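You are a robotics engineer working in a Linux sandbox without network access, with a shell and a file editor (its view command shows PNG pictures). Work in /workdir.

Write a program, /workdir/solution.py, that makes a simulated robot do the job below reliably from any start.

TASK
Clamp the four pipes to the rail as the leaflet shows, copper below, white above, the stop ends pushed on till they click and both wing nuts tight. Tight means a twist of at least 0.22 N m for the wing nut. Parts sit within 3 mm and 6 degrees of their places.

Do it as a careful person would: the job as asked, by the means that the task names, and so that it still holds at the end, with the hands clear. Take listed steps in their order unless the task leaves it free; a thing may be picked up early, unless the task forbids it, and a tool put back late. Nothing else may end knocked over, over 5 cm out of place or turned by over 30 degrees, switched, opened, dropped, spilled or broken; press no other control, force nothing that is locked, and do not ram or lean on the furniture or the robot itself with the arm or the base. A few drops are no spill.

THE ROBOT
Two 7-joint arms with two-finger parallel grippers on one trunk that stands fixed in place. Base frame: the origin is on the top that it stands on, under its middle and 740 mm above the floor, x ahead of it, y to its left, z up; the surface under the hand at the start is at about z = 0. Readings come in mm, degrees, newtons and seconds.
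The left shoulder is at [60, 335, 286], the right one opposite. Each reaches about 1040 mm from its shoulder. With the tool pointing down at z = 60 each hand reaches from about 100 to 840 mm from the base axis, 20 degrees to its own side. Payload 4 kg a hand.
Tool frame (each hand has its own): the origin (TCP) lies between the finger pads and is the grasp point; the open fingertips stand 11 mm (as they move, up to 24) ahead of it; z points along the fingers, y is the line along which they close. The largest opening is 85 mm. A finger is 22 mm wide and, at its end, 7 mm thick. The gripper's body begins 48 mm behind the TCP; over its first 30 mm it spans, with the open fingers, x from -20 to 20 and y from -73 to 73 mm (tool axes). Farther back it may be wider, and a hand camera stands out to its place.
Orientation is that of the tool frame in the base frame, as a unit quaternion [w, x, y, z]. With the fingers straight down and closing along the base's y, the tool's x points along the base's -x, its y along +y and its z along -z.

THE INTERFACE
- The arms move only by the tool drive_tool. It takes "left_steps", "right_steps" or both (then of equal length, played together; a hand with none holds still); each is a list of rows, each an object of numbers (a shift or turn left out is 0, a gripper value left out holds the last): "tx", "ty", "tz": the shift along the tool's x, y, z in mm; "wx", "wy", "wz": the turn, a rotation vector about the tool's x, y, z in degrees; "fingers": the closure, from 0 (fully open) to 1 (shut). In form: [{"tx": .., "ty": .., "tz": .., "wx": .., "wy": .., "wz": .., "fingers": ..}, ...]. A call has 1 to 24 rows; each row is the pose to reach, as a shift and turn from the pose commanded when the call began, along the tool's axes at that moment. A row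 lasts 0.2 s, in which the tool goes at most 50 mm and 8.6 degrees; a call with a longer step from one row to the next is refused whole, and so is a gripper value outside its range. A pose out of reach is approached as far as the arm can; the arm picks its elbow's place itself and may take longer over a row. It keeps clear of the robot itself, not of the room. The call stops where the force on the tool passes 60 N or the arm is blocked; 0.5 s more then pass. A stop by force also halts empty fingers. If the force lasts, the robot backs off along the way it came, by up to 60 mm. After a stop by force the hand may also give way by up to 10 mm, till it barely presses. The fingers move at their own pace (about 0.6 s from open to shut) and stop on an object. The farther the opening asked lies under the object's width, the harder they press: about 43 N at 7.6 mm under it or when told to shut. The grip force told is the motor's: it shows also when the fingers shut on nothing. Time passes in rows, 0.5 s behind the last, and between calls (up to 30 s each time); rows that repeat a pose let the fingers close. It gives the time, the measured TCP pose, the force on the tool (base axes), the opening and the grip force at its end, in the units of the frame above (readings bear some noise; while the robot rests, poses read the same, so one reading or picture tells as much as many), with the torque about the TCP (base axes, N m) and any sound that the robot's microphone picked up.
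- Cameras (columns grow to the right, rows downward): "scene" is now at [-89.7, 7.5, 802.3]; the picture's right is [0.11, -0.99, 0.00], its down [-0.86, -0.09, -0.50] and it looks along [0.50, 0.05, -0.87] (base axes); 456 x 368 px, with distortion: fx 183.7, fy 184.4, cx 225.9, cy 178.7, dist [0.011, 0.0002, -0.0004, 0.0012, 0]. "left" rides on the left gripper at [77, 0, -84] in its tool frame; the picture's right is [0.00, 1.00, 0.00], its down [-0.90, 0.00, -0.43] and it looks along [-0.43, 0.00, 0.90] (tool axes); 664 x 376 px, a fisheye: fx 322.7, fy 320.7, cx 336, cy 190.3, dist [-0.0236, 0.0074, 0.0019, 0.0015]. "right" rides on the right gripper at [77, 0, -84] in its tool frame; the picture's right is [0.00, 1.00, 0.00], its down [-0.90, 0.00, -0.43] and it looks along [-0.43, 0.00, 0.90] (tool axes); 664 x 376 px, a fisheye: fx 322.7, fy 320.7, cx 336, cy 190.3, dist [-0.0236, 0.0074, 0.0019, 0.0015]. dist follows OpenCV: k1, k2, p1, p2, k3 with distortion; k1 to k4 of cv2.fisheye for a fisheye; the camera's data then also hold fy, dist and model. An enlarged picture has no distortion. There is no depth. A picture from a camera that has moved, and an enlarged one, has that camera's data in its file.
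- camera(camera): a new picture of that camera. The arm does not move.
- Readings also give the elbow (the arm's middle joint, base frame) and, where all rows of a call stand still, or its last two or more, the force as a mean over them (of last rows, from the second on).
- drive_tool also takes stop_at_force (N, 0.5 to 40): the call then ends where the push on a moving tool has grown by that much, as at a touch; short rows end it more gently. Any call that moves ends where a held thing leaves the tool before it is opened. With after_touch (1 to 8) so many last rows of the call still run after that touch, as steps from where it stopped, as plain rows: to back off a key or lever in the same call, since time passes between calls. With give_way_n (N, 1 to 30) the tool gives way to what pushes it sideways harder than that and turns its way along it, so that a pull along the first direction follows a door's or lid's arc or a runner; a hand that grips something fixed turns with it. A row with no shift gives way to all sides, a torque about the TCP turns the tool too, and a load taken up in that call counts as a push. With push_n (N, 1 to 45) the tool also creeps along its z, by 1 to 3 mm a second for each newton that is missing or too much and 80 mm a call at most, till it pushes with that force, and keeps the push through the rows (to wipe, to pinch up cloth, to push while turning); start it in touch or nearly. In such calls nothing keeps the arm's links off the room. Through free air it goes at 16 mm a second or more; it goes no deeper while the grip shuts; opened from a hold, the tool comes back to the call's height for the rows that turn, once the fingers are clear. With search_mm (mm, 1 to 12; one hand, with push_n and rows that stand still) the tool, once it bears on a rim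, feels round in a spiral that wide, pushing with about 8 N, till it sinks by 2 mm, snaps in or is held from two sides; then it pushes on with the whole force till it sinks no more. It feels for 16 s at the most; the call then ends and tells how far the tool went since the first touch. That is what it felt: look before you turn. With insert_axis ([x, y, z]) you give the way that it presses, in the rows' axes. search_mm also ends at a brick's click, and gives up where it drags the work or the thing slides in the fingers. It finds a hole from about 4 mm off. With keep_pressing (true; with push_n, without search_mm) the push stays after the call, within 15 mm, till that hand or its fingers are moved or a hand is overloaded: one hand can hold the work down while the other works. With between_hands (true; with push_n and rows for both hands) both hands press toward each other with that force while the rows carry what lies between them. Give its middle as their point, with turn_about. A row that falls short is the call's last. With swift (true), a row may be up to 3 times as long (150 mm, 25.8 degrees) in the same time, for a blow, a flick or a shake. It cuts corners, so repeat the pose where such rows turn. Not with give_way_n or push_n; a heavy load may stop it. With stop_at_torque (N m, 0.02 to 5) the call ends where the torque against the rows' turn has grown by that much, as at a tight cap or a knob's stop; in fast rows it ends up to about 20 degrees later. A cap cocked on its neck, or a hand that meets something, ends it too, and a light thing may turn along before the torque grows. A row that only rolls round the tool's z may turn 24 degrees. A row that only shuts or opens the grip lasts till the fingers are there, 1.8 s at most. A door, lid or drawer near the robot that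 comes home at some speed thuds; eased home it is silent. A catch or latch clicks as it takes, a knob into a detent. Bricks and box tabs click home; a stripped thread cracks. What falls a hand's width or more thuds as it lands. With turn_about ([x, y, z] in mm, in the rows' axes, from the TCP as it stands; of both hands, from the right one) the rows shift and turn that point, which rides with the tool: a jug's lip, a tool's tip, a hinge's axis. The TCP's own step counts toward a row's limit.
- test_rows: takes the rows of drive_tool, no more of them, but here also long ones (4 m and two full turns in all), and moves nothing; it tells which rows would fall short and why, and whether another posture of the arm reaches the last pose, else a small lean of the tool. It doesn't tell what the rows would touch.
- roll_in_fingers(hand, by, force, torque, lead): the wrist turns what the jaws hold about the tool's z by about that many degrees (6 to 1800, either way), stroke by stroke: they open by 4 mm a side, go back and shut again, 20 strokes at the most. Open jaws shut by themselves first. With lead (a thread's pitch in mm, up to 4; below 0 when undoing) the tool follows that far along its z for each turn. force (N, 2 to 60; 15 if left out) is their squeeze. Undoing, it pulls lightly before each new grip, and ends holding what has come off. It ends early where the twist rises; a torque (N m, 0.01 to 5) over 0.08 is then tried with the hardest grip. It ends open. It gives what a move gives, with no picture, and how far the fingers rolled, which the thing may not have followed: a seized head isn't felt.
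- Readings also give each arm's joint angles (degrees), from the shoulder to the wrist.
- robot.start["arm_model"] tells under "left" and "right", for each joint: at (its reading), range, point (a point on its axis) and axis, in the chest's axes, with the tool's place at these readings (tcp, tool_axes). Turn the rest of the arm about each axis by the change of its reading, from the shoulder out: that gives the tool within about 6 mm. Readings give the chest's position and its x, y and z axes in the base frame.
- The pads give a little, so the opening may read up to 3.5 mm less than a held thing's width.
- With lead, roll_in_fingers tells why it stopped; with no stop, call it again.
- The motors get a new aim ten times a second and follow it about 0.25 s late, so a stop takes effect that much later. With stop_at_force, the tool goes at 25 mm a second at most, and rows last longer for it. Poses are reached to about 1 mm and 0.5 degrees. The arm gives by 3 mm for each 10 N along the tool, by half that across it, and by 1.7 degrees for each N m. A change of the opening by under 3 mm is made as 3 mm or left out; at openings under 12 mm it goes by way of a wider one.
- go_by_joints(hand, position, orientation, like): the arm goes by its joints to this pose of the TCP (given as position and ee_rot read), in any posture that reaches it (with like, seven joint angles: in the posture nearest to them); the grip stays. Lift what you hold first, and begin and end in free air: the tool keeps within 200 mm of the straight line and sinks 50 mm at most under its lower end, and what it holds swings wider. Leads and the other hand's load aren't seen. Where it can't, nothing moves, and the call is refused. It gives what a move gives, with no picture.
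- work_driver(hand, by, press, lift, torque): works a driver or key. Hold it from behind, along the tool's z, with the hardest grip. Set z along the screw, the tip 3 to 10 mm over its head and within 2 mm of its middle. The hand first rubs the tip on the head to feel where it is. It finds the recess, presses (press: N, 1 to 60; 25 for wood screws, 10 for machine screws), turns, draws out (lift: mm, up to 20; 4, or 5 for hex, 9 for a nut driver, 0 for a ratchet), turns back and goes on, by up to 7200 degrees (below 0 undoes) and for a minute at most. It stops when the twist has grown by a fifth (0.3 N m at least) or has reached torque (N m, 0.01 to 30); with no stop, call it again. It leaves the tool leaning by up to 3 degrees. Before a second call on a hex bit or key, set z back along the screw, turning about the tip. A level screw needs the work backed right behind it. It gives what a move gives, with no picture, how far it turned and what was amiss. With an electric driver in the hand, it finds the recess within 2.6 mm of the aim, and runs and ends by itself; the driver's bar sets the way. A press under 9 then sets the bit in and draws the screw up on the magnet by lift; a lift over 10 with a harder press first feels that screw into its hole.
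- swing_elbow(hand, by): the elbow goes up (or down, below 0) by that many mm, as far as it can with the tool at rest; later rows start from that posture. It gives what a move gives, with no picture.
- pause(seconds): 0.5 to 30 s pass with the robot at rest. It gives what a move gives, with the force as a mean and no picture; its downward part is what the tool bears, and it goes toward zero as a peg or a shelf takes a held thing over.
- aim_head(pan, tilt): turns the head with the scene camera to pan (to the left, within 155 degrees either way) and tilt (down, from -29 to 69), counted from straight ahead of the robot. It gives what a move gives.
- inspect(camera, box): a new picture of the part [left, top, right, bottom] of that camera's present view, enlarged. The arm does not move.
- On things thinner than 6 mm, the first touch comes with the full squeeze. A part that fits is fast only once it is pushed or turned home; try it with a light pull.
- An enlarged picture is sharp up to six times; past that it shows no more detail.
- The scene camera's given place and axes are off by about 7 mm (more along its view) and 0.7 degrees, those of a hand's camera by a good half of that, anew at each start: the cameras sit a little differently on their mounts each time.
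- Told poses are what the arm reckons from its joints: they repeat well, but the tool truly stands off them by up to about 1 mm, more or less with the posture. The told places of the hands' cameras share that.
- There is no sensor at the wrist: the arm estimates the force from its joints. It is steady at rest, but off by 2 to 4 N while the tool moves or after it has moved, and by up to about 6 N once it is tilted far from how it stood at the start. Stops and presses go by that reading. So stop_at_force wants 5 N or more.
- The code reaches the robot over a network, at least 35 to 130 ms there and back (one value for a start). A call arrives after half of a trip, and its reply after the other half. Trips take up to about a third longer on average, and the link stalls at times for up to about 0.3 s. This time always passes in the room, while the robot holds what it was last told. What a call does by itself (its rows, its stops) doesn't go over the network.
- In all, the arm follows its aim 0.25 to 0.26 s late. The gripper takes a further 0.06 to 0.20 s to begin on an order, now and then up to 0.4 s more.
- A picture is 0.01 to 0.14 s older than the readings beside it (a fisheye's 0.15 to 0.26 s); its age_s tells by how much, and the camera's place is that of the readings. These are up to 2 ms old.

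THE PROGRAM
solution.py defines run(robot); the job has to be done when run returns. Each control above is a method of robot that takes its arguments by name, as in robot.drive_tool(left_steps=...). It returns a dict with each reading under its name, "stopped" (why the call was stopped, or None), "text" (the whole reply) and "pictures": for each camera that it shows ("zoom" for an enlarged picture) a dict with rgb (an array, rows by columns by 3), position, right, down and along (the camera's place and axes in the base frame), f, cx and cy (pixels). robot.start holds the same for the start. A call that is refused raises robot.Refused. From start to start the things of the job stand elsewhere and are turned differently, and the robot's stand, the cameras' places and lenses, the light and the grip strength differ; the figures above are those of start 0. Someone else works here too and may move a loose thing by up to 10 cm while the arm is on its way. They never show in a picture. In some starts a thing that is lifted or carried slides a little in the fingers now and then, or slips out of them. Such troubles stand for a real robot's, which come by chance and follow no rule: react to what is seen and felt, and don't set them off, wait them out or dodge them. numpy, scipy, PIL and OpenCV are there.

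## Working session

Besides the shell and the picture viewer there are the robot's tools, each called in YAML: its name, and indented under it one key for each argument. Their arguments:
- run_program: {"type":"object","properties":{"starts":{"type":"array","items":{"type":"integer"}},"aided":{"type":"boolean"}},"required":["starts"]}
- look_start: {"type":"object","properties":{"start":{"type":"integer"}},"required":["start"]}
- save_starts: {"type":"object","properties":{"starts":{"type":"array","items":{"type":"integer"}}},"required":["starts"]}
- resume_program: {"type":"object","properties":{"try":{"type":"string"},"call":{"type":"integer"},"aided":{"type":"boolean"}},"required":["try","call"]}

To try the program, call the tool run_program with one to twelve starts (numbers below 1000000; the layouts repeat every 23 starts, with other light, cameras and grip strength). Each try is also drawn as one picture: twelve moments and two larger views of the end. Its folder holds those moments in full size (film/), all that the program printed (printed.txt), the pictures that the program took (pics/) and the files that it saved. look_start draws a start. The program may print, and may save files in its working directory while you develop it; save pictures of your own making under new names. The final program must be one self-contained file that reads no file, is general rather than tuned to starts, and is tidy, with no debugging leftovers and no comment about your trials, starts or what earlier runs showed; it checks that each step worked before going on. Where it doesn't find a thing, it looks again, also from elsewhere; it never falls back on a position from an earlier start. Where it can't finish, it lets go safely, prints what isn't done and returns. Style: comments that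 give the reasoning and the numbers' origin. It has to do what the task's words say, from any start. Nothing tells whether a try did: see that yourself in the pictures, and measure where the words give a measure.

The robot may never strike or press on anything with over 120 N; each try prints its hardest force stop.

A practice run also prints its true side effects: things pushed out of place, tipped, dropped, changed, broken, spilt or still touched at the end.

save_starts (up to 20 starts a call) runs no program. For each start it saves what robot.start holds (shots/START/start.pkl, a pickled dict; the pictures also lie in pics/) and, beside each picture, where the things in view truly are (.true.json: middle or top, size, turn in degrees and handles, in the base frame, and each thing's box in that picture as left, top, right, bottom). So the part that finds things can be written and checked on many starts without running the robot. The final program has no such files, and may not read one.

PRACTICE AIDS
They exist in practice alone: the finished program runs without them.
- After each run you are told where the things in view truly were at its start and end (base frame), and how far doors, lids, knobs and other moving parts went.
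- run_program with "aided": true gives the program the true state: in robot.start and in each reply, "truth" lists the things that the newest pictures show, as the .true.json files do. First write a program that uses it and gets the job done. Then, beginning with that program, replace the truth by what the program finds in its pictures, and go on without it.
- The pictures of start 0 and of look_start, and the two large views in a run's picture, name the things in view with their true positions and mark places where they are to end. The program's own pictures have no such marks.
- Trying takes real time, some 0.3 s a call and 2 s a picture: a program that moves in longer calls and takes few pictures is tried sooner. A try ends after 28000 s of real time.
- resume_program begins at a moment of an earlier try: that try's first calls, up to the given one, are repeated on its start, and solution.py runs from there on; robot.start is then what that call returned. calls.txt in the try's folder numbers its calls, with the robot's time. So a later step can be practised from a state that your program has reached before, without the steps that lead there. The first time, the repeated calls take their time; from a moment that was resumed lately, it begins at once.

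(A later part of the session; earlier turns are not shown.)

```bash
cd /workdir && cat src/a_head.py src/b_models.py
```

```text
"""Clamp four pipes to the rail, in the ten steps of the leaflet.

Each hand camera is first calibrated on the rail. Loose parts are found by colour and
outline, and measured by fitting the edges of their models to enlarged pictures. A part
that lies the wrong way up is turned in quarter turns on the table before it is fitted.
Every step is checked by touch, sound or sight, and tried again if it went wrong.

Units are mm, degrees and newtons. A pose is a 4 x 4 matrix in the base frame.
"""
import contextlib
import copy
import functools
import itertools
from collections import namedtuple

import cv2
import numpy as np
from scipy.ndimage import gaussian_filter
from scipy.optimize import least_squares
from scipy.spatial.transform import Rotation


class Setback(Exception):
    """A step went wrong in a way that another try may mend."""


class OutOfReach(Setback):
    """An arm has no way to a pose; it hasn't moved."""


class Hopeless(Exception):
    """A step can't be done."""


# ---------------------------------------------------------------------------- geometry

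X, Y, Z = np.eye(3)


def pose(position=(0, 0, 0), turn=(0, 0, 0)):
    """A pose from a position and either a rotation vector or a rotation matrix."""
    result = np.eye(4)
    result[:3, 3] = position
    result[:3, :3] = turn if np.ndim(turn) == 2 else Rotation.from_rotvec(turn, degrees=True).as_matrix()
    return result


def shift(x=0.0, y=0.0, z=0.0):
    return pose((x, y, z))


def spin(axis, angle):
    return pose(turn=axis * float(angle))


def inverse(frame):
    return pose(-frame[:3, :3].T @ frame[:3, 3], frame[:3, :3].T)


def apply(frame, points):
    return np.asarray(points, float) @ frame[:3, :3].T + frame[:3, 3]


def twist(frame):
    """The six numbers of a pose: its shift and its rotation vector."""
    return np.r_[frame[:3, 3], Rotation.from_matrix(frame[:3, :3]).as_rotvec(degrees=True)]


def untwist(numbers):
    return pose(numbers[:3], numbers[3:])


def blend(start, end, share):
    """The pose that lies the given share of the way from one pose to another."""
    return start @ untwist(share * twist(inverse(start) @ end))


def level(frame):
    """The pose with the same origin and heading whose z points straight up."""
    return pose(frame[:3, 3], Z * (heading(frame[:3, 0]) if abs(frame[2, 0]) < 0.7 else heading(frame[:3, 1])))


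def gap(first, second):
    """The distance and the angle between two poses."""
    numbers = twist(inverse(first) @ second)
    return np.linalg.norm(numbers[:3]), np.linalg.norm(numbers[3:])


def heading(vector):
    return np.degrees(np.arctan2(vector[1], vector[0]))


def wrap(angle, period=360):
    return (angle + period / 2) % period - period / 2


def unit(vectors):
    return vectors / np.maximum(np.linalg.norm(vectors, axis=-1, keepdims=True), 1e-9)


def grid(*axes):
    """Every combination of the values given for each axis, one a row."""
    return np.stack(np.meshgrid(*axes, indexing="ij"), -1).reshape(-1, len(axes)).astype(float)


def span(limit, step):
    return np.arange(-limit, limit + step / 2, step)


# ------------------------------------------------------------------------------ models

def line_samples(start, end, spacing):
    """Points and tangents along an edge; its very ends belong to two edges and are left out."""
    count = max(1, round(np.linalg.norm(end - start) / spacing))
    shares = (np.arange(count)[:, None] + 0.5) / count
    return np.c_[start + shares * (end - start), np.tile(unit(end - start), (count, 1))]


def circle_samples(radius, height, spacing):
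    angles = np.linspace(0, 2 * np.pi, max(12, round(2 * np.pi * radius / spacing)), endpoint=False)
    cos, sin = np.cos(angles), np.sin(angles)
    return np.c_[radius * cos, radius * sin, 0 * cos + height, -sin, cos, 0 * cos]


def moved_samples(frame, samples):
    return np.c_[apply(frame, samples[:, :3]), samples[:, 3:] @ frame[:3, :3].T]


class Solid:
    """A body that lies between the corners `low` and `high` of its own frame."""

    def __init__(self, low, high, frame):
        self.low, self.high, self.frame = np.array(low, float), np.array(high, float), frame

    def overshoot(self, points):
        return np.maximum(self.low - points, points - self.high)

    def distance(self, points):
        """How far the points lie outside the bounds; negative inside."""
        overshoot = self.overshoot(points)
        return np.linalg.norm(np.maximum(overshoot, 0), axis=1) + np.minimum(overshoot.max(1), 0)

    def skin(self, spacing):
        points = grid(*[np.linspace(a, b, int((b - a) / spacing) + 2) for a, b in zip(self.low, self.high)])
        return points[((points == self.low) | (points == self.high)).any(1)]


class Prism(Solid):
    """An outline in the xy plane of a frame, drawn out along z."""

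    def __init__(self, outline, bottom, top, frame=np.eye(4)):
        self.outline = np.array(outline, float)
        super().__init__([*self.outline.min(0), bottom], [*self.outline.max(0), top], frame)

    def loops(self):
        return [np.c_[self.outline, np.full(len(self.outline), z)] for z in (self.low[2], self.high[2])]

    def contains(self, points):
        """Even-odd rule: a ray along x from an inner point crosses the outline an odd number of times."""
        x, y = points[..., 0], points[..., 1]
        inside = np.zeros(x.shape, bool)
        for (x0, y0), (x1, y1) in zip(self.outline, np.roll(self.outline, 1, 0)):
            if y0 != y1:
                inside ^= ((y0 > y) != (y1 > y)) & (x < x0 + (y - y0) * (x1 - x0) / (y1 - y0))
        return inside

    def edges(self, eye, spacing):
        return self.creases(spacing)

    @functools.lru_cache(None)
    def creases(self, spacing):
        bottom, top = self.loops()
        sides = unit(np.roll(self.outline, -1, 0) - self.outline)
        sharp = (sides * np.roll(sides, 1, 0)).sum(1) < np.cos(np.radians(30))
        lines = [pair for loop in (bottom, top) for pair in zip(loop, np.roll(loop, -1, 0))]
        lines += zip(bottom[sharp], top[sharp])
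        return np.vstack([line_samples(start, end, spacing) for start, end in lines])


class Lathe(Solid):
    """A round body about the z axis of a frame, from pairs of height and radius."""

    def __init__(self, profile, frame=np.eye(4)):
        self.profile = np.array(profile, float)
        self.radius = self.profile[:, 1].max()
        super().__init__([-self.radius, -self.radius, profile[0][0]], [self.radius, self.radius, profile[-1][0]], frame)

    def overshoot(self, points):
        return np.c_[np.hypot(points[:, 0], points[:, 1]) - self.radius, super().overshoot(points)[:, 2]]

    def skin(self, spacing):
        points = super().skin(spacing)
        points[:, :2] /= np.maximum(np.hypot(points[:, :1], points[:, 1:2]) / self.radius, 1)
        return points

    def loops(self):
        return [circle_samples(radius, height, radius / 3)[:, :3] for height, radius in self.profile]

    def contains(self, points):
        return np.hypot(points[..., 0], points[..., 1]) < np.interp(points[..., 2], *self.profile.T) - 0.2

    def edges(self, eye, spacing):
        """The circles of the profile, and the lines where the view grazes its straight stretches."""
        found = [circle_samples(radius, height, spacing) for height, radius in self.profile]
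        distance = np.hypot(eye[0], eye[1])
        for (z0, r0), (z1, r1) in zip(self.profile, self.profile[1:]):
            if r0 == r1 and distance > r0:
                for side in (-1, 1):
                    angle = np.arctan2(eye[1], eye[0]) + side * np.arccos(r0 / distance)
                    foot = r0 * np.array([np.cos(angle), np.sin(angle), 0])
                    found.append(line_samples(foot + z0 * Z, foot + z1 * Z, spacing))
        return np.vstack(found)


def rectangle(x0, x1, y0, y1):
    return [(x0, y0), (x1, y0), (x1, y1), (x0, y1)]


def block(x0, x1, y0, y1, z0, z1, frame=np.eye(4)):
    return Prism(rectangle(x0, x1, y0, y1), z0, z1, frame)


def post(radius, bottom, top, frame=np.eye(4)):
    return Lathe([(bottom, radius), (top, radius)], frame)


class Model:
    """Solids, and marks on them (holes, printed lines) as points with tangents."""

    def __init__(self, solids, marks=(), spacing=2.0):
        self.solids, self.marks, self.spacing = solids, list(marks), spacing
        self.corners = [apply(solid.frame, np.vstack(solid.loops())) for solid in solids]
        self.points = np.vstack(self.corners)
        self.radius = np.linalg.norm(self.points, axis=1).max()

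    def skins(self):
        """Points on each solid's surface, closer together on small solids, which get into tight places."""
        return [apply(solid.frame, solid.skin(max(5, np.median(solid.high - solid.low) / 7))) for solid in self.solids]

    def core(self):
        """Some 80 points spread through the solids."""
        points = np.random.default_rng(0).uniform(self.points.min(0), self.points.max(0), (4000, 3))
        inside = np.zeros(len(points), bool)
        for solid in self.solids:
            local = apply(inverse(solid.frame), points)
            inside |= (solid.distance(local) < 0) & solid.contains(local)
        return points[inside][:80]

    def edges(self, eye):
        return np.vstack(self.marks + [
            moved_samples(solid.frame, solid.edges(apply(inverse(solid.frame), eye), self.spacing))
            for solid in self.solids])

    def hides(self, points, eye):
        """Which points the solids hide from the eye: each ray is probed where it crosses a solid's bounds."""
        hidden = np.zeros(len(points), bool)
        for solid in self.solids:
            back = inverse(solid.frame)
            origins = apply(back, points)
            rays = apply(back, eye) - origins
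            rays[np.abs(rays) < 1e-9] = 1e-9
            # The bounds are drawn in a little, so that a solid doesn't hide its own edges.
            bounds = np.stack([solid.low + 0.15 - origins, solid.high - 0.15 - origins]) / rays
            enter = np.maximum(bounds.min(0).max(1), 0.6 / np.linalg.norm(rays, axis=1))
            leave = np.minimum(bounds.max(0).min(1), 1)
            hit = np.flatnonzero((enter < leave) & ~hidden)
            if len(hit):
                shares = enter[hit, None] + (leave - enter)[hit, None] * np.linspace(0.02, 0.98, 16)
                hidden[hit] = solid.contains(origins[hit, None] + shares[..., None] * rays[hit, None]).any(1)
        return hidden


class Body(namedtuple("Body", "model pose")):
    """A model in its place."""

    @property
    def points(self):
        return apply(self.pose, np.vstack(self.model.skins))


AMPLE = 30.0    # a clearance beyond this is not told apart from it


def clearance(points, bodies):
    """The least distance from the points to the bodies."""
    least = AMPLE
    for model, place in bodies:
        near = points[np.linalg.norm(points - place[:3, 3], axis=1) < model.radius + AMPLE]
        if len(near):
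            least = min(least, *[solid.distance(apply(inverse(place @ solid.frame), near)).min()
                                 for solid in model.solids])
    return least


# ------------------------------------------------------------------------------- parts

# Sizes were measured in calibrated close-ups. A part's frame lies in its middle, with x along its
# length and z up. The rail's frame has x along its arrow and lies on the table under the plate's
# middle; the leaflet's view from above centres the pipes on it.
STUD_X, STUD_TOP, CHANNEL_Z = 85.0, 118.0, 22.0
PIPE_Y, PIPE_RADIUS, PIPE_END = 25.0, 11.0, 140.0
UPRIGHT = spin(X, 90)       # for an outline that is drawn in x and z
ALONG_X = spin(Y, 90)       # for a round body about x
LABEL = np.array([(x, y, 6.0) for x, y in rectangle(5, 55, -67, -37)])
WING = np.array([(7.5, -7), (11.6, -6.3), (20.6, 3), (20.5, 11.2), (14, 12.7), (7.2, 2.7)])


def grooved_side(height):
    """One long side of a clamp's outline, with a half-round groove for each pipe."""
    angles = np.radians(np.linspace(0, 180, 9))
    grooves = [(x + PIPE_RADIUS * np.cos(a), height - PIPE_RADIUS * np.sin(a))
               for x in (PIPE_Y, -PIPE_Y) for a in angles]
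    return np.array([(47, height)] + grooves + [(-47, height)])


def plate_model(outline):
    """A clamp or a cover: 30 mm wide, with a hole for the stud."""
    prism = Prism(outline, -15, 15, UPRIGHT)
    return Model([prism], [circle_samples(4.6, z, 1.2) for z in (prism.low[1], prism.high[1])])


def rail_model():
    lip = np.array([(19, 6), (19, 26.3), (17.3, 26.3), (15.8, CHANNEL_Z)])
    solids = [block(-125, 125, -70, 70, 0, 6)]
    for x in (-STUD_X, STUD_X):
        solids.append(Prism(np.r_[lip, lip[::-1] * (-1, 1)], -60, 60, shift(x) @ UPRIGHT))
        solids.append(Lathe([(CHANNEL_Z, 4), (STUD_TOP - 1, 4), (STUD_TOP, 3.1)], shift(x)))
    return Model(solids, [line_samples(a, b, 1.5) for a, b in zip(LABEL, np.roll(LABEL, 1, 0))], 3.0)


class Kind:
    """What is known of one sort of thing.

    rests: the ways in which it can lie, as pairs of a turn and the height of what it lies on.
    twins: the turns that leave it looking the same.
    widths: its width along each of its axes on which the fingers may close.
    dips: how far below its middle the fingertips may reach when it is gripped to be fitted.
    offsets: where along it it may be gripped for that.
    yellow: the corners of a yellow patch, which tells its ends apart.
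    """

    def __init__(self, name, colour, model, rests, twins=(), widths=None, dips=(0,), offsets=(0,),
                 yellow=None, is_round=False):
        self.name, self.model, self.twins = name, model, [np.eye(4), *twins]
        self.colours = (colour,) if yellow is None else (colour, "yellow")
        self.rests = [shift(z=floor - apply(turn, model.points)[:, 2].min()) @ turn for turn, floor in rests]
        self.widths, self.dips, self.offsets, self.yellow, self.is_round = widths, dips, offsets, yellow, is_round


FLAT, ON_SIDE, ON_END = np.eye(4), spin(X, 90), spin(Y, 90)
OVER, ABOUT = spin(X, 180), spin(Z, 180)
RACK_TOP = 14.0     # the wooden rack under the pipes and the batten under the covers
# A pipe's long sides tell little of its height or of where it ends, so its rings get the more points.
PIPE_MODEL = Model([Lathe([(-PIPE_END, 12.6), (-126, 12.6), (-124, 13.3), (-110.5, 13.3)], ALONG_X),
                    post(PIPE_RADIUS, -110.5, PIPE_END, ALONG_X)],
                   [moved_samples(ALONG_X, circle_samples(radius, x, 1.0))
                    for x, radius in ((-PIPE_END, 12.6), (-110.5, 13.3), (118, PIPE_RADIUS), (PIPE_END, PIPE_RADIUS))], 5.0)

RAIL = Kind("rail", "grey", rail_model(), [(FLAT, 0)], yellow=LABEL)
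GREEN = Kind("green clamp half", "green", plate_model(np.r_[grooved_side(10), [(-47, -10), (47, -10)]]),
             [(FLAT, 0), (OVER, 0), (ON_SIDE, 0), (ON_END, 0)], [ABOUT], {1: 30, 2: 20}, (3,), (0, -33, 33))
BLACK = Kind("black clamp", "dark", plate_model(np.r_[grooved_side(22), -grooved_side(22)]),
             [(FLAT, 0), (ON_SIDE, 0), (ON_END, 0)], [ABOUT, OVER, ABOUT @ OVER], {1: 30, 2: 44}, (0,),
             (0, -33, 33))
# A cover is 4 mm thick. Beside the batten the fingers can reach past it, which holds it more surely.
COVER = Kind("cover", "light", plate_model(rectangle(-45, 45, -2, 2)),
             [(FLAT, RACK_TOP), (FLAT, 0)], [ABOUT, OVER, ABOUT @ OVER], {1: 30}, (7, 1.5), (0, -31, 31))
COPPER, WHITE = (
    Kind(name, colour, PIPE_MODEL, [(FLAT, RACK_TOP - 2.3), (spin(Y, 0.55), 0)], [], {1: 22}, (11,), (0, 15, -15, 30, -30),
         yellow=PIPE_MODEL.corners[0], is_round=True)
    for name, colour in (("copper pipe", "copper"), ("white pipe", "light")))
# A stop end's marks are its mouth, the two edges of its blue ring and a groove near its closed end.
STOP_END = Kind("stop end", "grey",
                Model([Lathe([(-14, 15), (11, 15), (14, 12)], ALONG_X)],
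                      [moved_samples(ALONG_X, circle_samples(radius, x, 1.5))
                       for x, radius in ((-14, 11.4), (-12.5, 15), (-10, 15), (8, 15))], 1.5),
                [(spin(Y, -90), 0), (FLAT, 0), (ON_END, 0)], [OVER], {1: 30}, (11,), is_round=True)
# A nut's middle is that of a grip along its axis, in which one finger lies between the wings and
# gets 11 to 17 mm from the other. Its second rest is on the boss's rim and both wing tips.
NUT = Kind("wing nut", "grey",
           Model([post(8.85, -8.3, 2.7)] + [Prism(WING * (side, 1), -1.9, 1.9, UPRIGHT) for side in (-1, 1)],
                 [circle_samples(4.3, 2.7, 1.2)], 1.2),
           [(ON_SIDE, 0), (spin(X, 125), 0), (FLAT, 0), (OVER, 0)], [ABOUT], {0: 42, 1: 18, 2: 15}, (5.3,))
SMALL = (STOP_END, NUT)


def on_studs(kind, height, turn=FLAT):
    return [(kind, shift(x, 0, height) @ spin(Z, 90) @ turn) for x in (-STUD_X, STUD_X)]


def in_grooves(kind, height, x=0.0):
    return [(kind, shift(x, y, height)) for y in (-PIPE_Y, PIPE_Y)]


# The leaflet's order, with each part's goal in the rail's frame. The heights are those of the parts
# stacked on the channels' floor; a stop end goes 22 mm onto its pipe.
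STEPS = (on_studs(GREEN, 32) + in_grooves(COPPER, 42) + in_grooves(STOP_END, 42, 132) + on_studs(BLACK, 64)
         + in_grooves(WHITE, 86) + in_grooves(STOP_END, 86, 132) + on_studs(GREEN, 96, OVER) + on_studs(COVER, 108)
         + on_studs(NUT, 118.3))
```

```bash
cd /workdir && cat src/c_vision.py src/d_maps.py src/d_stray.py
```

```text
# ------------------------------------------------------------------------------ vision

class Picture:
    """A picture with its camera's pose (x right, y down, z along the view) and lens."""

    def __init__(self, data, correction=np.eye(4)):
        self.rgb = data["rgb"]
        axes = np.c_[data["right"], data["down"], data["along"]]
        self.told = pose(data["position"], Rotation.from_matrix(axes).as_matrix())
        self.frame = self.told @ correction
        self.focal = np.array([data["f"], data.get("fy", data["f"])])
        self.centre = np.array([data["cx"], data["cy"]]) - 0.5     # told from the corner, not the middle, of a pixel
        self.fisheye = data["dist"] if data.get("model") == "fisheye" else None
        self.blurs = {}

    def corrected(self, correction):
        picture = copy.copy(self)
        picture.frame = self.told @ correction
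        return picture

    @property
    def eye(self):
        return self.frame[:3, 3]

    def project(self, points, frame=None):
        local = apply(inverse(self.frame if frame is None else frame), points)
        if self.fisheye is None:
            return local[..., :2] / np.maximum(local[..., 2:], 1) * self.focal + self.centre
        radius = np.maximum(np.linalg.norm(local[..., :2], axis=-1, keepdims=True), 1e-9)
        angle = np.arctan2(radius, local[..., 2:])
        bent = angle * (1 + sum(k * angle ** (2 * i + 2) for i, k in enumerate(self.fisheye)))
        return local[..., :2] / radius * bent * self.focal + self.centre

    def shows(self, pixels, margin=3):
        return ((pixels > margin) & (pixels < np.array(self.rgb.shape[1::-1]) - 1 - margin)).all(-1)

    def pixels_per_mm(self, point):
        return self.focal[0] / np.linalg.norm(point - self.eye)

    def blurred(self, blur):
        if blur not in self.blurs:
            self.blurs[blur] = cv2.GaussianBlur(self.rgb.astype(np.float32), (0, 0), blur)
        return self.blurs[blur]


def tones(colours):
    """Log brightness and two log colour ratios. Logs make edges in the dark count, and the
    ratios weigh double because shadows and highlights hardly change them."""
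    return np.log(colours + 20) @ np.float32([[1 / 3, 2, 0], [1 / 3, -2, 2], [1 / 3, 0, -2]])


def sample(image, pixels):
    pixels = pixels.astype(np.float32)
    return cv2.remap(image, pixels[..., 0], pixels[..., 1], cv2.INTER_LINEAR, borderMode=cv2.BORDER_REPLICATE)


def visible_edges(picture, model, frame, screens):
    """The model's edge points that the picture should show, with the edges' normals in it.
    Screens are pairs of a model and its pose that may stand in front."""
    samples = model.edges(apply(inverse(frame), picture.eye))
    points = apply(frame, samples[:, :3])
    pixels = picture.project(points)
    along = picture.project(apply(frame, samples[:, :3] + 0.1 * samples[:, 3:])) - pixels
    # An edge that points at the camera has no direction in the picture.
    keep = picture.shows(pixels) & (np.linalg.norm(along, axis=1) > 0.03 * picture.pixels_per_mm(frame[:3, 3]))
    for other, place in [(model, frame)] + list(screens):
        back = inverse(place)
        keep[keep] = ~other.hides(apply(back, points[keep]), apply(back, picture.eye))
    return samples[keep, :3], unit(along[keep] @ [[0, 1], [-1, 0]])


EDGE_CONTRAST = 0.06    # tone step per pixel of a clear edge; the wood's grain stays under a third of it


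def edge_offsets(picture, pixels, normals, reach):
    """For each point, the distance along its normal to the most likely edge, and that edge's clearness."""
    steps = np.arange(-np.ceil(reach) - 2, np.ceil(reach) + 3)
    lines = pixels[:, None] + steps[:, None] * normals[:, None]
    sideways = normals[:, None] @ [[0, -1], [1, 0]]
    profiles = sum(sample(picture.blurred(0.8), lines + k * sideways) for k in (-1.5, 0, 1.5)) / 3
    slope, rise = (np.linalg.norm(values[:, 2:] - values[:, :-2], axis=2) / 2 for values in (tones(profiles), profiles))
    before, here, after = slope[:, :-2], slope[:, 1:-1], slope[:, 2:]
    merit = np.sqrt(here) * ((here >= before) & (here > after)) * np.exp(-(steps[2:-2] / reach) ** 2)
    rows, best = np.arange(len(pixels)), merit.argmax(1)
    clearness = np.clip(1.5 * here[rows, best] / EDGE_CONTRAST - 0.5, 0, 1) * (merit[rows, best] > 0)
    # Logs draw a blurred edge toward its dark side, so its exact place is the peak of the plain slope.
    before, here, after = (np.log(rise[rows, best + k] + 0.1) for k in range(3))
    fraction = (before - after) / np.minimum(2 * (before + after - 2 * here), -0.1)
    return steps[2:-2][best] + np.clip(fraction, -1.5, 1.5), clearness * picture.shows(pixels)


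FIXED = 0.001           # the slack of what may not change


class Fit:
    """A model's pose, fitted to the edges in a picture.

    The pose may differ from the guess by a shift and turn in the axes of `about`; `slack` gives
    the spread expected of each of these six numbers. If `trials` lists such differences, the fit
    begins at the best of them. `support` is the share of the visible edges that were found;
    `merit` also counts how many they are, so as to choose among ways in which a thing may lie.
    """

    def __init__(self, picture, model, guess, about, slack, screens=(), trials=None):
        self.picture, self.about, self.local = picture, about, inverse(about) @ guess
        self.change, self.pose, self.support, self.merit = np.zeros(6), guess, 0.0, -np.inf
        self.points, self.normals = visible_edges(picture, model, guess, screens)
        self.scale = picture.pixels_per_mm(guess[:3, 3])
        if trials is not None and len(self.points) >= 12:
            self.change = self.best_trial(trials, np.array(slack, float))
        for reach in (2.5, 1.5, 0.8):
            self.points, self.normals = visible_edges(picture, model, self.placed(self.change), screens)
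            if len(self.points) < 12:
                return
            for _ in range(3):
                self.improve(max(reach * self.scale, 2.0), np.array(slack, float))
        self.pose = self.placed(self.change)
        pixels = self.pixels(self.change)
        tolerance = max(0.5 * self.scale, 1.2)
        offsets, clearness = edge_offsets(picture, pixels, self.normals, 1.5 * tolerance)
        self.found = pixels + offsets[:, None] * self.normals
        self.weights = clearness * (np.abs(offsets) < tolerance)
        self.support, self.merit = self.weights.mean(), (self.weights - 0.6).sum()

    def placed(self, change):
        return self.about @ untwist(change) @ self.local

    def pixels(self, change):
        return self.picture.project(apply(self.placed(change), self.points))

    def best_trial(self, trials, slack):
        """The trial whose edges lie on the most contrast, seen blurred by about the trials' spacing."""
        blur = max(round(0.7 * self.scale), 1)
        image = self.picture.blurred(blur)
        stride = max(1, len(self.points) // 200)
        points, normals = apply(self.local, self.points[::stride]), self.normals[::stride]
        turns = Rotation.from_rotvec(trials[:, 3:], degrees=True).as_matrix()
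        pixels = self.picture.project(apply(self.about, points @ turns.transpose(0, 2, 1) + trials[:, None, :3]))
        steps = tones(sample(image, pixels + blur * normals)) - tones(sample(image, pixels - blur * normals))
        contrast = np.tanh(np.linalg.norm(steps, axis=2) / (5 * EDGE_CONTRAST)) * self.picture.shows(pixels)
        return trials[np.argmax(contrast.mean(1) - 0.003 * ((trials / slack) ** 2).sum(1))]

    def improve(self, reach, slack):
        """One robust Gauss-Newton step toward the edges found within reach."""
        pixels = self.pixels(self.change)
        offsets, clearness = edge_offsets(self.picture, pixels, self.normals, reach)
        slopes = np.stack([((self.pixels(self.change + 0.01 * row) - pixels) * self.normals).sum(1) / 0.01
                           for row in np.eye(6)], 1)
        weights = clearness / (1 + (offsets / (0.35 * reach)) ** 2) / (0.5 * self.scale) ** 2
        normal = slopes.T @ (weights[:, None] * slopes) + np.diag(slack ** -2)
        self.change = self.change + np.linalg.solve(normal, slopes.T @ (weights * offsets) - self.change / slack ** 2)


def calibrate(fits, rail):
    """A hand camera's offset from its told pose, and the rail's pose as this arm reckons it,
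    from free fits of the rail in pictures taken from several sides."""
    def unpack(numbers):
        return untwist(numbers[:6]), pose(rail[:3, 3] * (1, 1, 0) + numbers[6:9], Z * (heading(rail[:3, 0]) + numbers[9]))

    def misfit(numbers):
        correction, place = unpack(numbers)
        # The spreads are those given for the camera's mount and for the arm's reckoning.
        parts = [numbers[:3] / 4, numbers[3:6] / 0.5, numbers[8:9] / 0.3, numbers[10:] / 0.25]
        for fit, error in zip(fits, numbers[10:].reshape(-1, 3)):
            camera = shift(*error) @ fit.picture.told @ correction
            pixels = fit.picture.project(apply(place, fit.points), camera)
            parts.append(((pixels - fit.found) * fit.normals).sum(1) * fit.weights / 1.5)
        return np.concatenate(parts)

    return unpack(least_squares(misfit, np.zeros(10 + 3 * len(fits))).x)


# ------------------------------------------------------------- finding things on the table

CELL = 1.5                                  # mm; about a pixel of a survey picture
MAP_CORNER = np.array([-300.0, -700.0])     # the map covers all that the hands can reach
GROUND = grid(np.arange(-700, 700, CELL), np.arange(-300, 1000, CELL), [0])[:, [1, 0, 2]].reshape(934, -1, 3)


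def to_cells(points):
    return (np.asarray(points)[..., :2] - MAP_CORNER) / CELL


def disc(radius):
    return cv2.getStructuringElement(cv2.MORPH_ELLIPSE, (2 * round(radius / CELL) + 1,) * 2)


def largest_outline(mask):
    outlines = cv2.findContours(mask.astype(np.uint8), cv2.RETR_EXTERNAL, cv2.CHAIN_APPROX_SIMPLE)[0]
    return cv2.convexHull(max(outlines, key=cv2.contourArea)) if outlines else None


def halo(points, margin, count=48):
    """Points spread evenly along a loop that runs round the given ones at a margin."""
    angles = np.linspace(0, 2 * np.pi, 25)
    ways = np.c_[np.cos(angles), np.sin(angles)]
    loop = points[(points @ ways.T).argmax(0)] + margin * ways
    lengths = np.r_[0, np.cumsum(np.linalg.norm(np.diff(loop, axis=0), axis=1))]
    stations = np.linspace(0, lengths[-1], count, endpoint=False)
    return np.c_[np.interp(stations, lengths, loop[:, 0]), np.interp(stations, lengths, loop[:, 1])]


def sort_colours(picture, pixels):
    """For each colour, which of an array of places in the picture show it."""
    logs = np.log(picture.blurred(0.6) + 8)
    shades = np.dstack([logs.mean(2), -np.diff(logs, axis=2)])
    # The wood's own colour takes out the cast of the light and the camera. Against it, grey lies
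    # at -0.19 in log red over green and at -0.38 in log green over blue.
    woody = cv2.inRange(shades, (4.2, 0.1, 0.25), (6, 0.45, 0.8)) > 0
    wood = np.median(shades[woody], axis=0) if woody.any() else np.float32([4.9, 0.21, 0.39])
    light, red, warm = sample(shades - wood, pixels).transpose(2, 0, 1)
    green = (red < -0.25) & (red - warm / 2 < -0.18)
    grey = (0.19 * red + 0.38 * warm < -0.09) & ~green
    return {"wood": (np.abs(red) < 0.12) & (warm > -0.15) & (warm < 0.25) & (light > -0.9), "green": green,
            "grey": grey & (light > -1.3), "dark": (grey | (light < -1.6)) & ~green & (light < -0.2),
            "light": grey & (light > -0.45), "copper": red > 0.25, "yellow": (warm > 0.3) & (np.abs(red) < 0.25)}


class View:
    """A wide picture, laid flat on the table's plane and sorted into colours."""

    def __init__(self, picture, screens):
        self.picture, self.eye = picture, picture.eye
        pixels = picture.project(GROUND)
        # The fisheye's rim is dark, and flatter than 53 degrees things hide each other.
        self.open = (picture.shows(pixels) & (np.linalg.norm(pixels - picture.centre, axis=2) < 330)
                     & (np.linalg.norm(GROUND[..., :2] - self.eye[:2], axis=2) < 1.3 * self.eye[2])).astype(np.uint8)
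        for body in screens:
            self.cover(body)
        self.colours = sort_colours(picture, pixels)

    def flat(self, points):
        """The cells in front of which the camera sees these points."""
        heights = self.eye[2] - points[:, 2:]
        return to_cells(self.eye[:2] + (points[:, :2] - self.eye[:2]) * self.eye[2] / heights)

    def cover(self, body, margin=4):
        """Leave out what a known body hides."""
        for skin in body.model.skins:
            points = apply(body.pose, skin)
            points = points[points[:, 2] < self.eye[2] - 25]
            if len(points):
                outline = cv2.convexHull(self.flat(points).round().astype(np.int32))
                cv2.fillConvexPoly(self.open, outline, 0)
                cv2.polylines(self.open, [outline], True, 0, round(2 * margin / CELL))

    def share(self, *colours):
        return (np.any([self.colours[colour] for colour in colours], axis=0) & (self.open > 0)).astype(np.float32)

    def filled(self, body, share):
        """The mean of a share over a body's outline."""
        return sample(share, self.flat(apply(body.pose, body.model.core))[None]).mean()

    def seeds(self, colour, region):
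        """The middles of the colour's blobs: where it is denser than round about."""
        share = self.share(colour) * region
        density = cv2.GaussianBlur(share, (0, 0), 9 / CELL) - 0.5 * cv2.blur(share, (round(90 / CELL),) * 2)
        peaks = density == cv2.dilate(density, np.ones((round(32 / CELL),) * 2, np.uint8))
        return np.argwhere((density > 0.2) & peaks)[:, ::-1] * CELL + MAP_CORNER

    def match(self, kind, rest, seed, share, yellow):
        """The pose near a seed in which a thing's outline is best filled with its colour, and free of
        it outside; and the difference of the two shares, as a score. A rough search leads a fine one."""
        marked = kind.yellow is not None
        anchor = kind.yellow.mean(0) if marked else np.zeros(3)
        rest = shift(*-apply(rest, anchor)[:2]) @ rest
        spot = seed + (self.eye[:2] - seed) * apply(rest, anchor)[2] / self.eye[2]
        reach = 10 if marked else 0.6 * kind.model.radius
        step = min(30, np.degrees(12 / np.linalg.norm(apply(rest, kind.model.points)[:, :2], axis=1).max()))
        yaws = np.arange(0, 360 if marked else 180, step)
        for shifts in (grid(*[span(reach, reach / 4)] * 2), grid(*[span(reach / 4, reach / 12)] * 2)):
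            def mean(image, cells):
                return sample(image, cells + shifts[:, None] / CELL).mean(1)

            scores = []
            for yaw in yaws:
                place = pose([*spot, 0], Z * yaw) @ rest
                scores.append(mean(share, self.flat(apply(place, kind.model.core)))
                              - mean(share, halo(self.flat(apply(place, kind.model.points)), 4 / CELL)))
                if marked:
                    scores[-1] *= np.minimum(2 * mean(yellow, self.flat(apply(place, (kind.yellow + anchor) / 2))), 1)
            best = np.unravel_index(np.argmax(scores), np.shape(scores))
            spot, yaw = spot + shifts[best[1]], yaws[best[0]]
            yaws = yaw + span(step / 2, step / 4)
        return np.max(scores), pose([*spot, 0], Z * yaw) @ rest

    def find(self, kinds, region, least=0.42):
        """The things of these kinds in the region, best first; each hides its place from the later ones."""
        matches, found = [], []
        for kind in kinds:
            shares = self.share(*kind.colours), self.share("yellow")
            for seed in self.seeds(kind.colours[-1], region):
                rests = [self.match(kind, kind.rests[0], seed, *shares)]
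                if least / 2 < rests[0][0]:
                    rests += [self.match(kind, rest, seed, *shares) for rest in kind.rests[1:]]
                best = max(score for score, _ in rests)
                if best > least:
                    matches.append((best, kind, [place for score, place in rests if score > 0.75 * best]))
        for score, kind, guesses in sorted(matches, key=lambda match: -match[0]):
            if self.filled(Body(kind.model, guesses[0]), self.share(*kind.colours)) > 0.5:
                # From afar, heights are hard to tell, so the likeliest one stands if it fits at all.
                fit = best_fit(self.picture, kind, [guess for guess in guesses if abs(guess - guesses[0])[2, 3] < 0.5])
                if fit.support < 0.55:
                    fit = best_fit(self.picture, kind, guesses)
                found.append(Part(kind, fit.pose, score * fit.support, guesses))
                self.cover(found[-1].body)
        return found


class Part:
    """A thing on the table; `trust` says from 0 to 1 how well it has been recognised, and
    `guesses` are other ways in which it may lie. A stray part has fallen, and may lie anyhow."""

    def __init__(self, kind, place, trust=1.0, guesses=(), stray=False):
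        self.kind, self.pose, self.trust, self.guesses, self.stray = kind, place, trust, list(guesses), stray

    @property
    def body(self):
        return Body(self.kind.model, self.pose)

    @property
    def core(self):
        return apply(self.pose, self.kind.model.core)

    def overlaps(self, other):
        """Whether, seen from above, a third of either part lies on the other."""
        near = np.linalg.norm((self.core[:, None] - other.core)[..., :2], axis=2) < 6
        return max(near.any(0).mean(), near.any(1).mean()) > 1 / 3


def best_fit(picture, kind, guesses, screens=(), reach=4):
    """The best fit of a thing that rests on something level. An outline hardly tells its ends apart,
    nor a small thing's sides, so the guesses are also tried turned round."""
    turn, fits = min(np.degrees(reach / kind.model.radius), 16), []
    yaws = range(0, 360, 90) if kind in SMALL else (0,) if kind.yellow is not None else (0, 180)
    for guess, yaw in itertools.product(guesses, yaws):
        place = pose(guess[:3, 3], spin(Z, yaw)[:3, :3] @ guess[:3, :3])
        # A nut on its side may roll by 20 degrees, till a wing meets the table.
        rolls = np.degrees(np.arcsin(place[2, 0])) + span(20, 20) if kind is NUT and abs(place[2, 2]) < 0.5 else [0]
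        trials = grid(span(reach, 1.3), span(reach, 1.3), [0], [0], rolls, span(turn, turn / 2))
        # A percent of error in its distance would put a pipe's ends out of the fit's tolerance. So it
        # may float a little, and is afterward brought back to its height along the line of sight.
        floating = 1 if kind.model is PIPE_MODEL else FIXED
        fit = Fit(picture, kind.model, place, level(place),
                  [reach, reach, floating, FIXED, np.ptp(rolls) / 2 + FIXED, 2 * turn], screens, trials)
        sight = fit.pose[:3, 3] - picture.eye
        fit.pose = shift(*-sight * fit.change[2] / sight[2]) @ fit.pose
        fit.merit -= 10 * max(abs(fit.change[2]) - 4, 0)
        fits.append(fit)
    # The first guess is the likeliest, and another has to beat it clearly.
    return max(fits, key=lambda fit: fit.merit + (0.06 * len(fit.points) if fit in fits[:len(yaws)] else 0))


# ---------------------------------------------------------- finding a part that has fallen

GREYS = {"grey", "light", "dark"}
FALL = 170.0    # a part stays this near to where it left the hand


class Sighting:
    """A picture's evidence for a part of some kind: 1 where it shows the part's colour, -1 where it
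    doesn't, and less where the floor or known things account for that colour, or may hide the part.
    `top` is the map of the table's top; `things` are pairs of a body and its colour, from the lowest up."""

    def __init__(self, picture, kind, top, things):
        self.picture, self.screens = picture, [body for body, _ in things]
        height, width = picture.rgb.shape[:2]
        pixels = grid(range(height), range(width))[:, ::-1].reshape(height, width, 2)
        colours = sort_colours(picture, pixels)
        rays = np.dstack([(pixels - picture.centre) / picture.focal, np.ones((height, width))]) @ picture.frame[:3, :3].T
        alike = 1 - sample(top, to_cells(picture.eye + rays * picture.eye[2] / np.maximum(-rays[..., 2:], 0.01)))
        covered = np.zeros_like(alike)
        for (model, place), colour in things:
            for corners in model.corners:
                points = apply(place, corners)
                points[:, 2] = np.minimum(points[:, 2], picture.eye[2] - 40)
                outline = cv2.convexHull(np.clip(picture.project(points), -5000, 5000).round().astype(np.int32))
                cv2.fillConvexPoly(covered, outline, 1)
                cv2.fillConvexPoly(alike, outline, int(colour == kind.colours[0] or {colour, kind.colours[0]} <= GREYS))
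        alike = cv2.dilate(alike, np.ones((7, 7), np.uint8))
        matches = np.any([colours[colour] for colour in kind.colours], axis=0)
        image = np.where(matches, 1 - 0.9 * alike, 0.5 * covered - 1).astype(np.float32)
        self.image = cv2.GaussianBlur(np.pad(image[1:-1, 1:-1], 1), (0, 0), 1.5)

    def fit(self, model, place, reach):
        """A fit in all six ways; with a reach, the place is first searched for that far."""
        turn = min(np.degrees(reach / model.radius), 14)
        trials = grid(*[span(reach, reach / 3)] * 2, [0], *[span(turn, turn)] * 2, span(turn, turn / 2)) if reach > 2 else None
        return Fit(self.picture, model, place, pose(place[:3, 3], self.picture.frame[:3, :3]),
                   [reach, reach, 1.5 * reach, 2 * turn, 2 * turn, turn], self.screens, trials)


def evidence(sightings, points):
    return np.mean([sample(sighting.image, sighting.picture.project(points)) for sighting in sightings], axis=0)


def stray_seeds(sightings, centre, count=3):
    """The places in space on which the pictures agree best."""
    points = grid(span(FALL, 5), span(FALL, 5), np.arange(2, 135, 5)) + centre * (1, 1, 0)
    side = len(span(FALL, 5))
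    volume = np.maximum(evidence(sightings, points.reshape(side ** 2, -1, 3)), 0) ** 2
    density, seeds = gaussian_filter(volume.reshape(side, side, -1), 1.8).ravel(), []
    while len(seeds) < count and density.max() > 0.02:
        seeds.append(points[density.argmax()])
        density[np.linalg.norm(points - seeds[-1], axis=1) < 45] = 0
    return seeds


def stray_guesses(sightings, model, seed, count=12):
    """Poses near a seed that put the model's core on the evidence, and a shell round it off it.
    The best of many random poses are each improved by random steps of falling size."""
    random = np.random.default_rng(0)
    shell = np.vstack(model.skins)[random.integers(sum(map(len, model.skins)), size=len(model.core))]
    shell += 5 * unit(shell - model.core[np.linalg.norm(shell[:, None] - model.core, axis=2).argmin(1)])

    def merit(turns, places):
        core, around = (points @ turns.as_matrix().swapaxes(1, 2) + places[:, None] for points in (model.core, shell))
        return (evidence(sightings, core) - np.maximum(evidence(sightings, around), 0) / 2 - (core[..., 2] < 0)).mean(1)

    levers = np.linalg.norm(np.ptp(model.points, axis=0) * (1 - np.eye(3)), axis=1) / 2
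    turns, places = Rotation.random(12000, random), seed + random.normal(0, 4 + model.radius / 5, (12000, 3))
    best = np.argsort(-merit(turns, places))[:80]
    turns, places = turns[best], places[best]
    for size in (12, 9, 7, 5, 4, 3, 2, 1.5):
        parents, steps = np.repeat(np.arange(80), 40), random.normal(0, size / 2, (80 * 40, 6))
        steps[::40] = 0
        turns = turns[parents] * Rotation.from_rotvec(steps[:, 3:] / levers)
        places = places[parents] + steps[:, :3]
        merits = merit(turns, places)
        best = merits.reshape(80, 40).argmax(1) + 40 * np.arange(80)
        turns, places, merits = turns[best], places[best], merits[best]
    return [pose(places[i], turns[i].as_matrix()) for i in np.argsort(-merits)[:count]]


def agree(fits, place):
    """The one pose that best suits the edges that were found in several pictures."""
    def misfit(change):
        return np.concatenate([change / 10] + [
            ((fit.picture.project(apply(place @ untwist(change), fit.points)) - fit.found) * fit.normals).sum(1) * fit.weights
            for fit in fits if fit.support])

    return place @ untwist(least_squares(misfit, np.zeros(6), loss="cauchy", f_scale=2, max_nfev=15).x)


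def find_stray(kind, sightings, centre):
    """A part that may lie anyhow and on anything, or None."""
    found = []
    for seed in stray_seeds(sightings, centre):
        for place in stray_guesses(sightings, kind.model, seed):
            for reach in (5, 2):
                place = agree([sighting.fit(kind.model, place, reach) for sighting in sightings], place)
            support = np.mean([sighting.fit(kind.model, place, 0.2).support for sighting in sightings])
            found.append((support, evidence(sightings, apply(place, kind.model.core)[None]).mean(), place))
    log("stray", kind.name, sorted([(round(a, 2), round(b, 2)) for a, b, _ in found])[::-1][:5])
    support, colour, place = max(found, key=lambda entry: entry[0] + entry[1] / 2, default=(0, 0, None))
    if support < 0.6 or colour < 0.1:
        return None
    # The height is good to about 4 mm, so what is that near to the table lies on it.
    bottom = apply(place, kind.model.points)[:, 2].min()
    return Part(kind, shift(z=-bottom * (bottom < 4)) @ place, stray=True)
```

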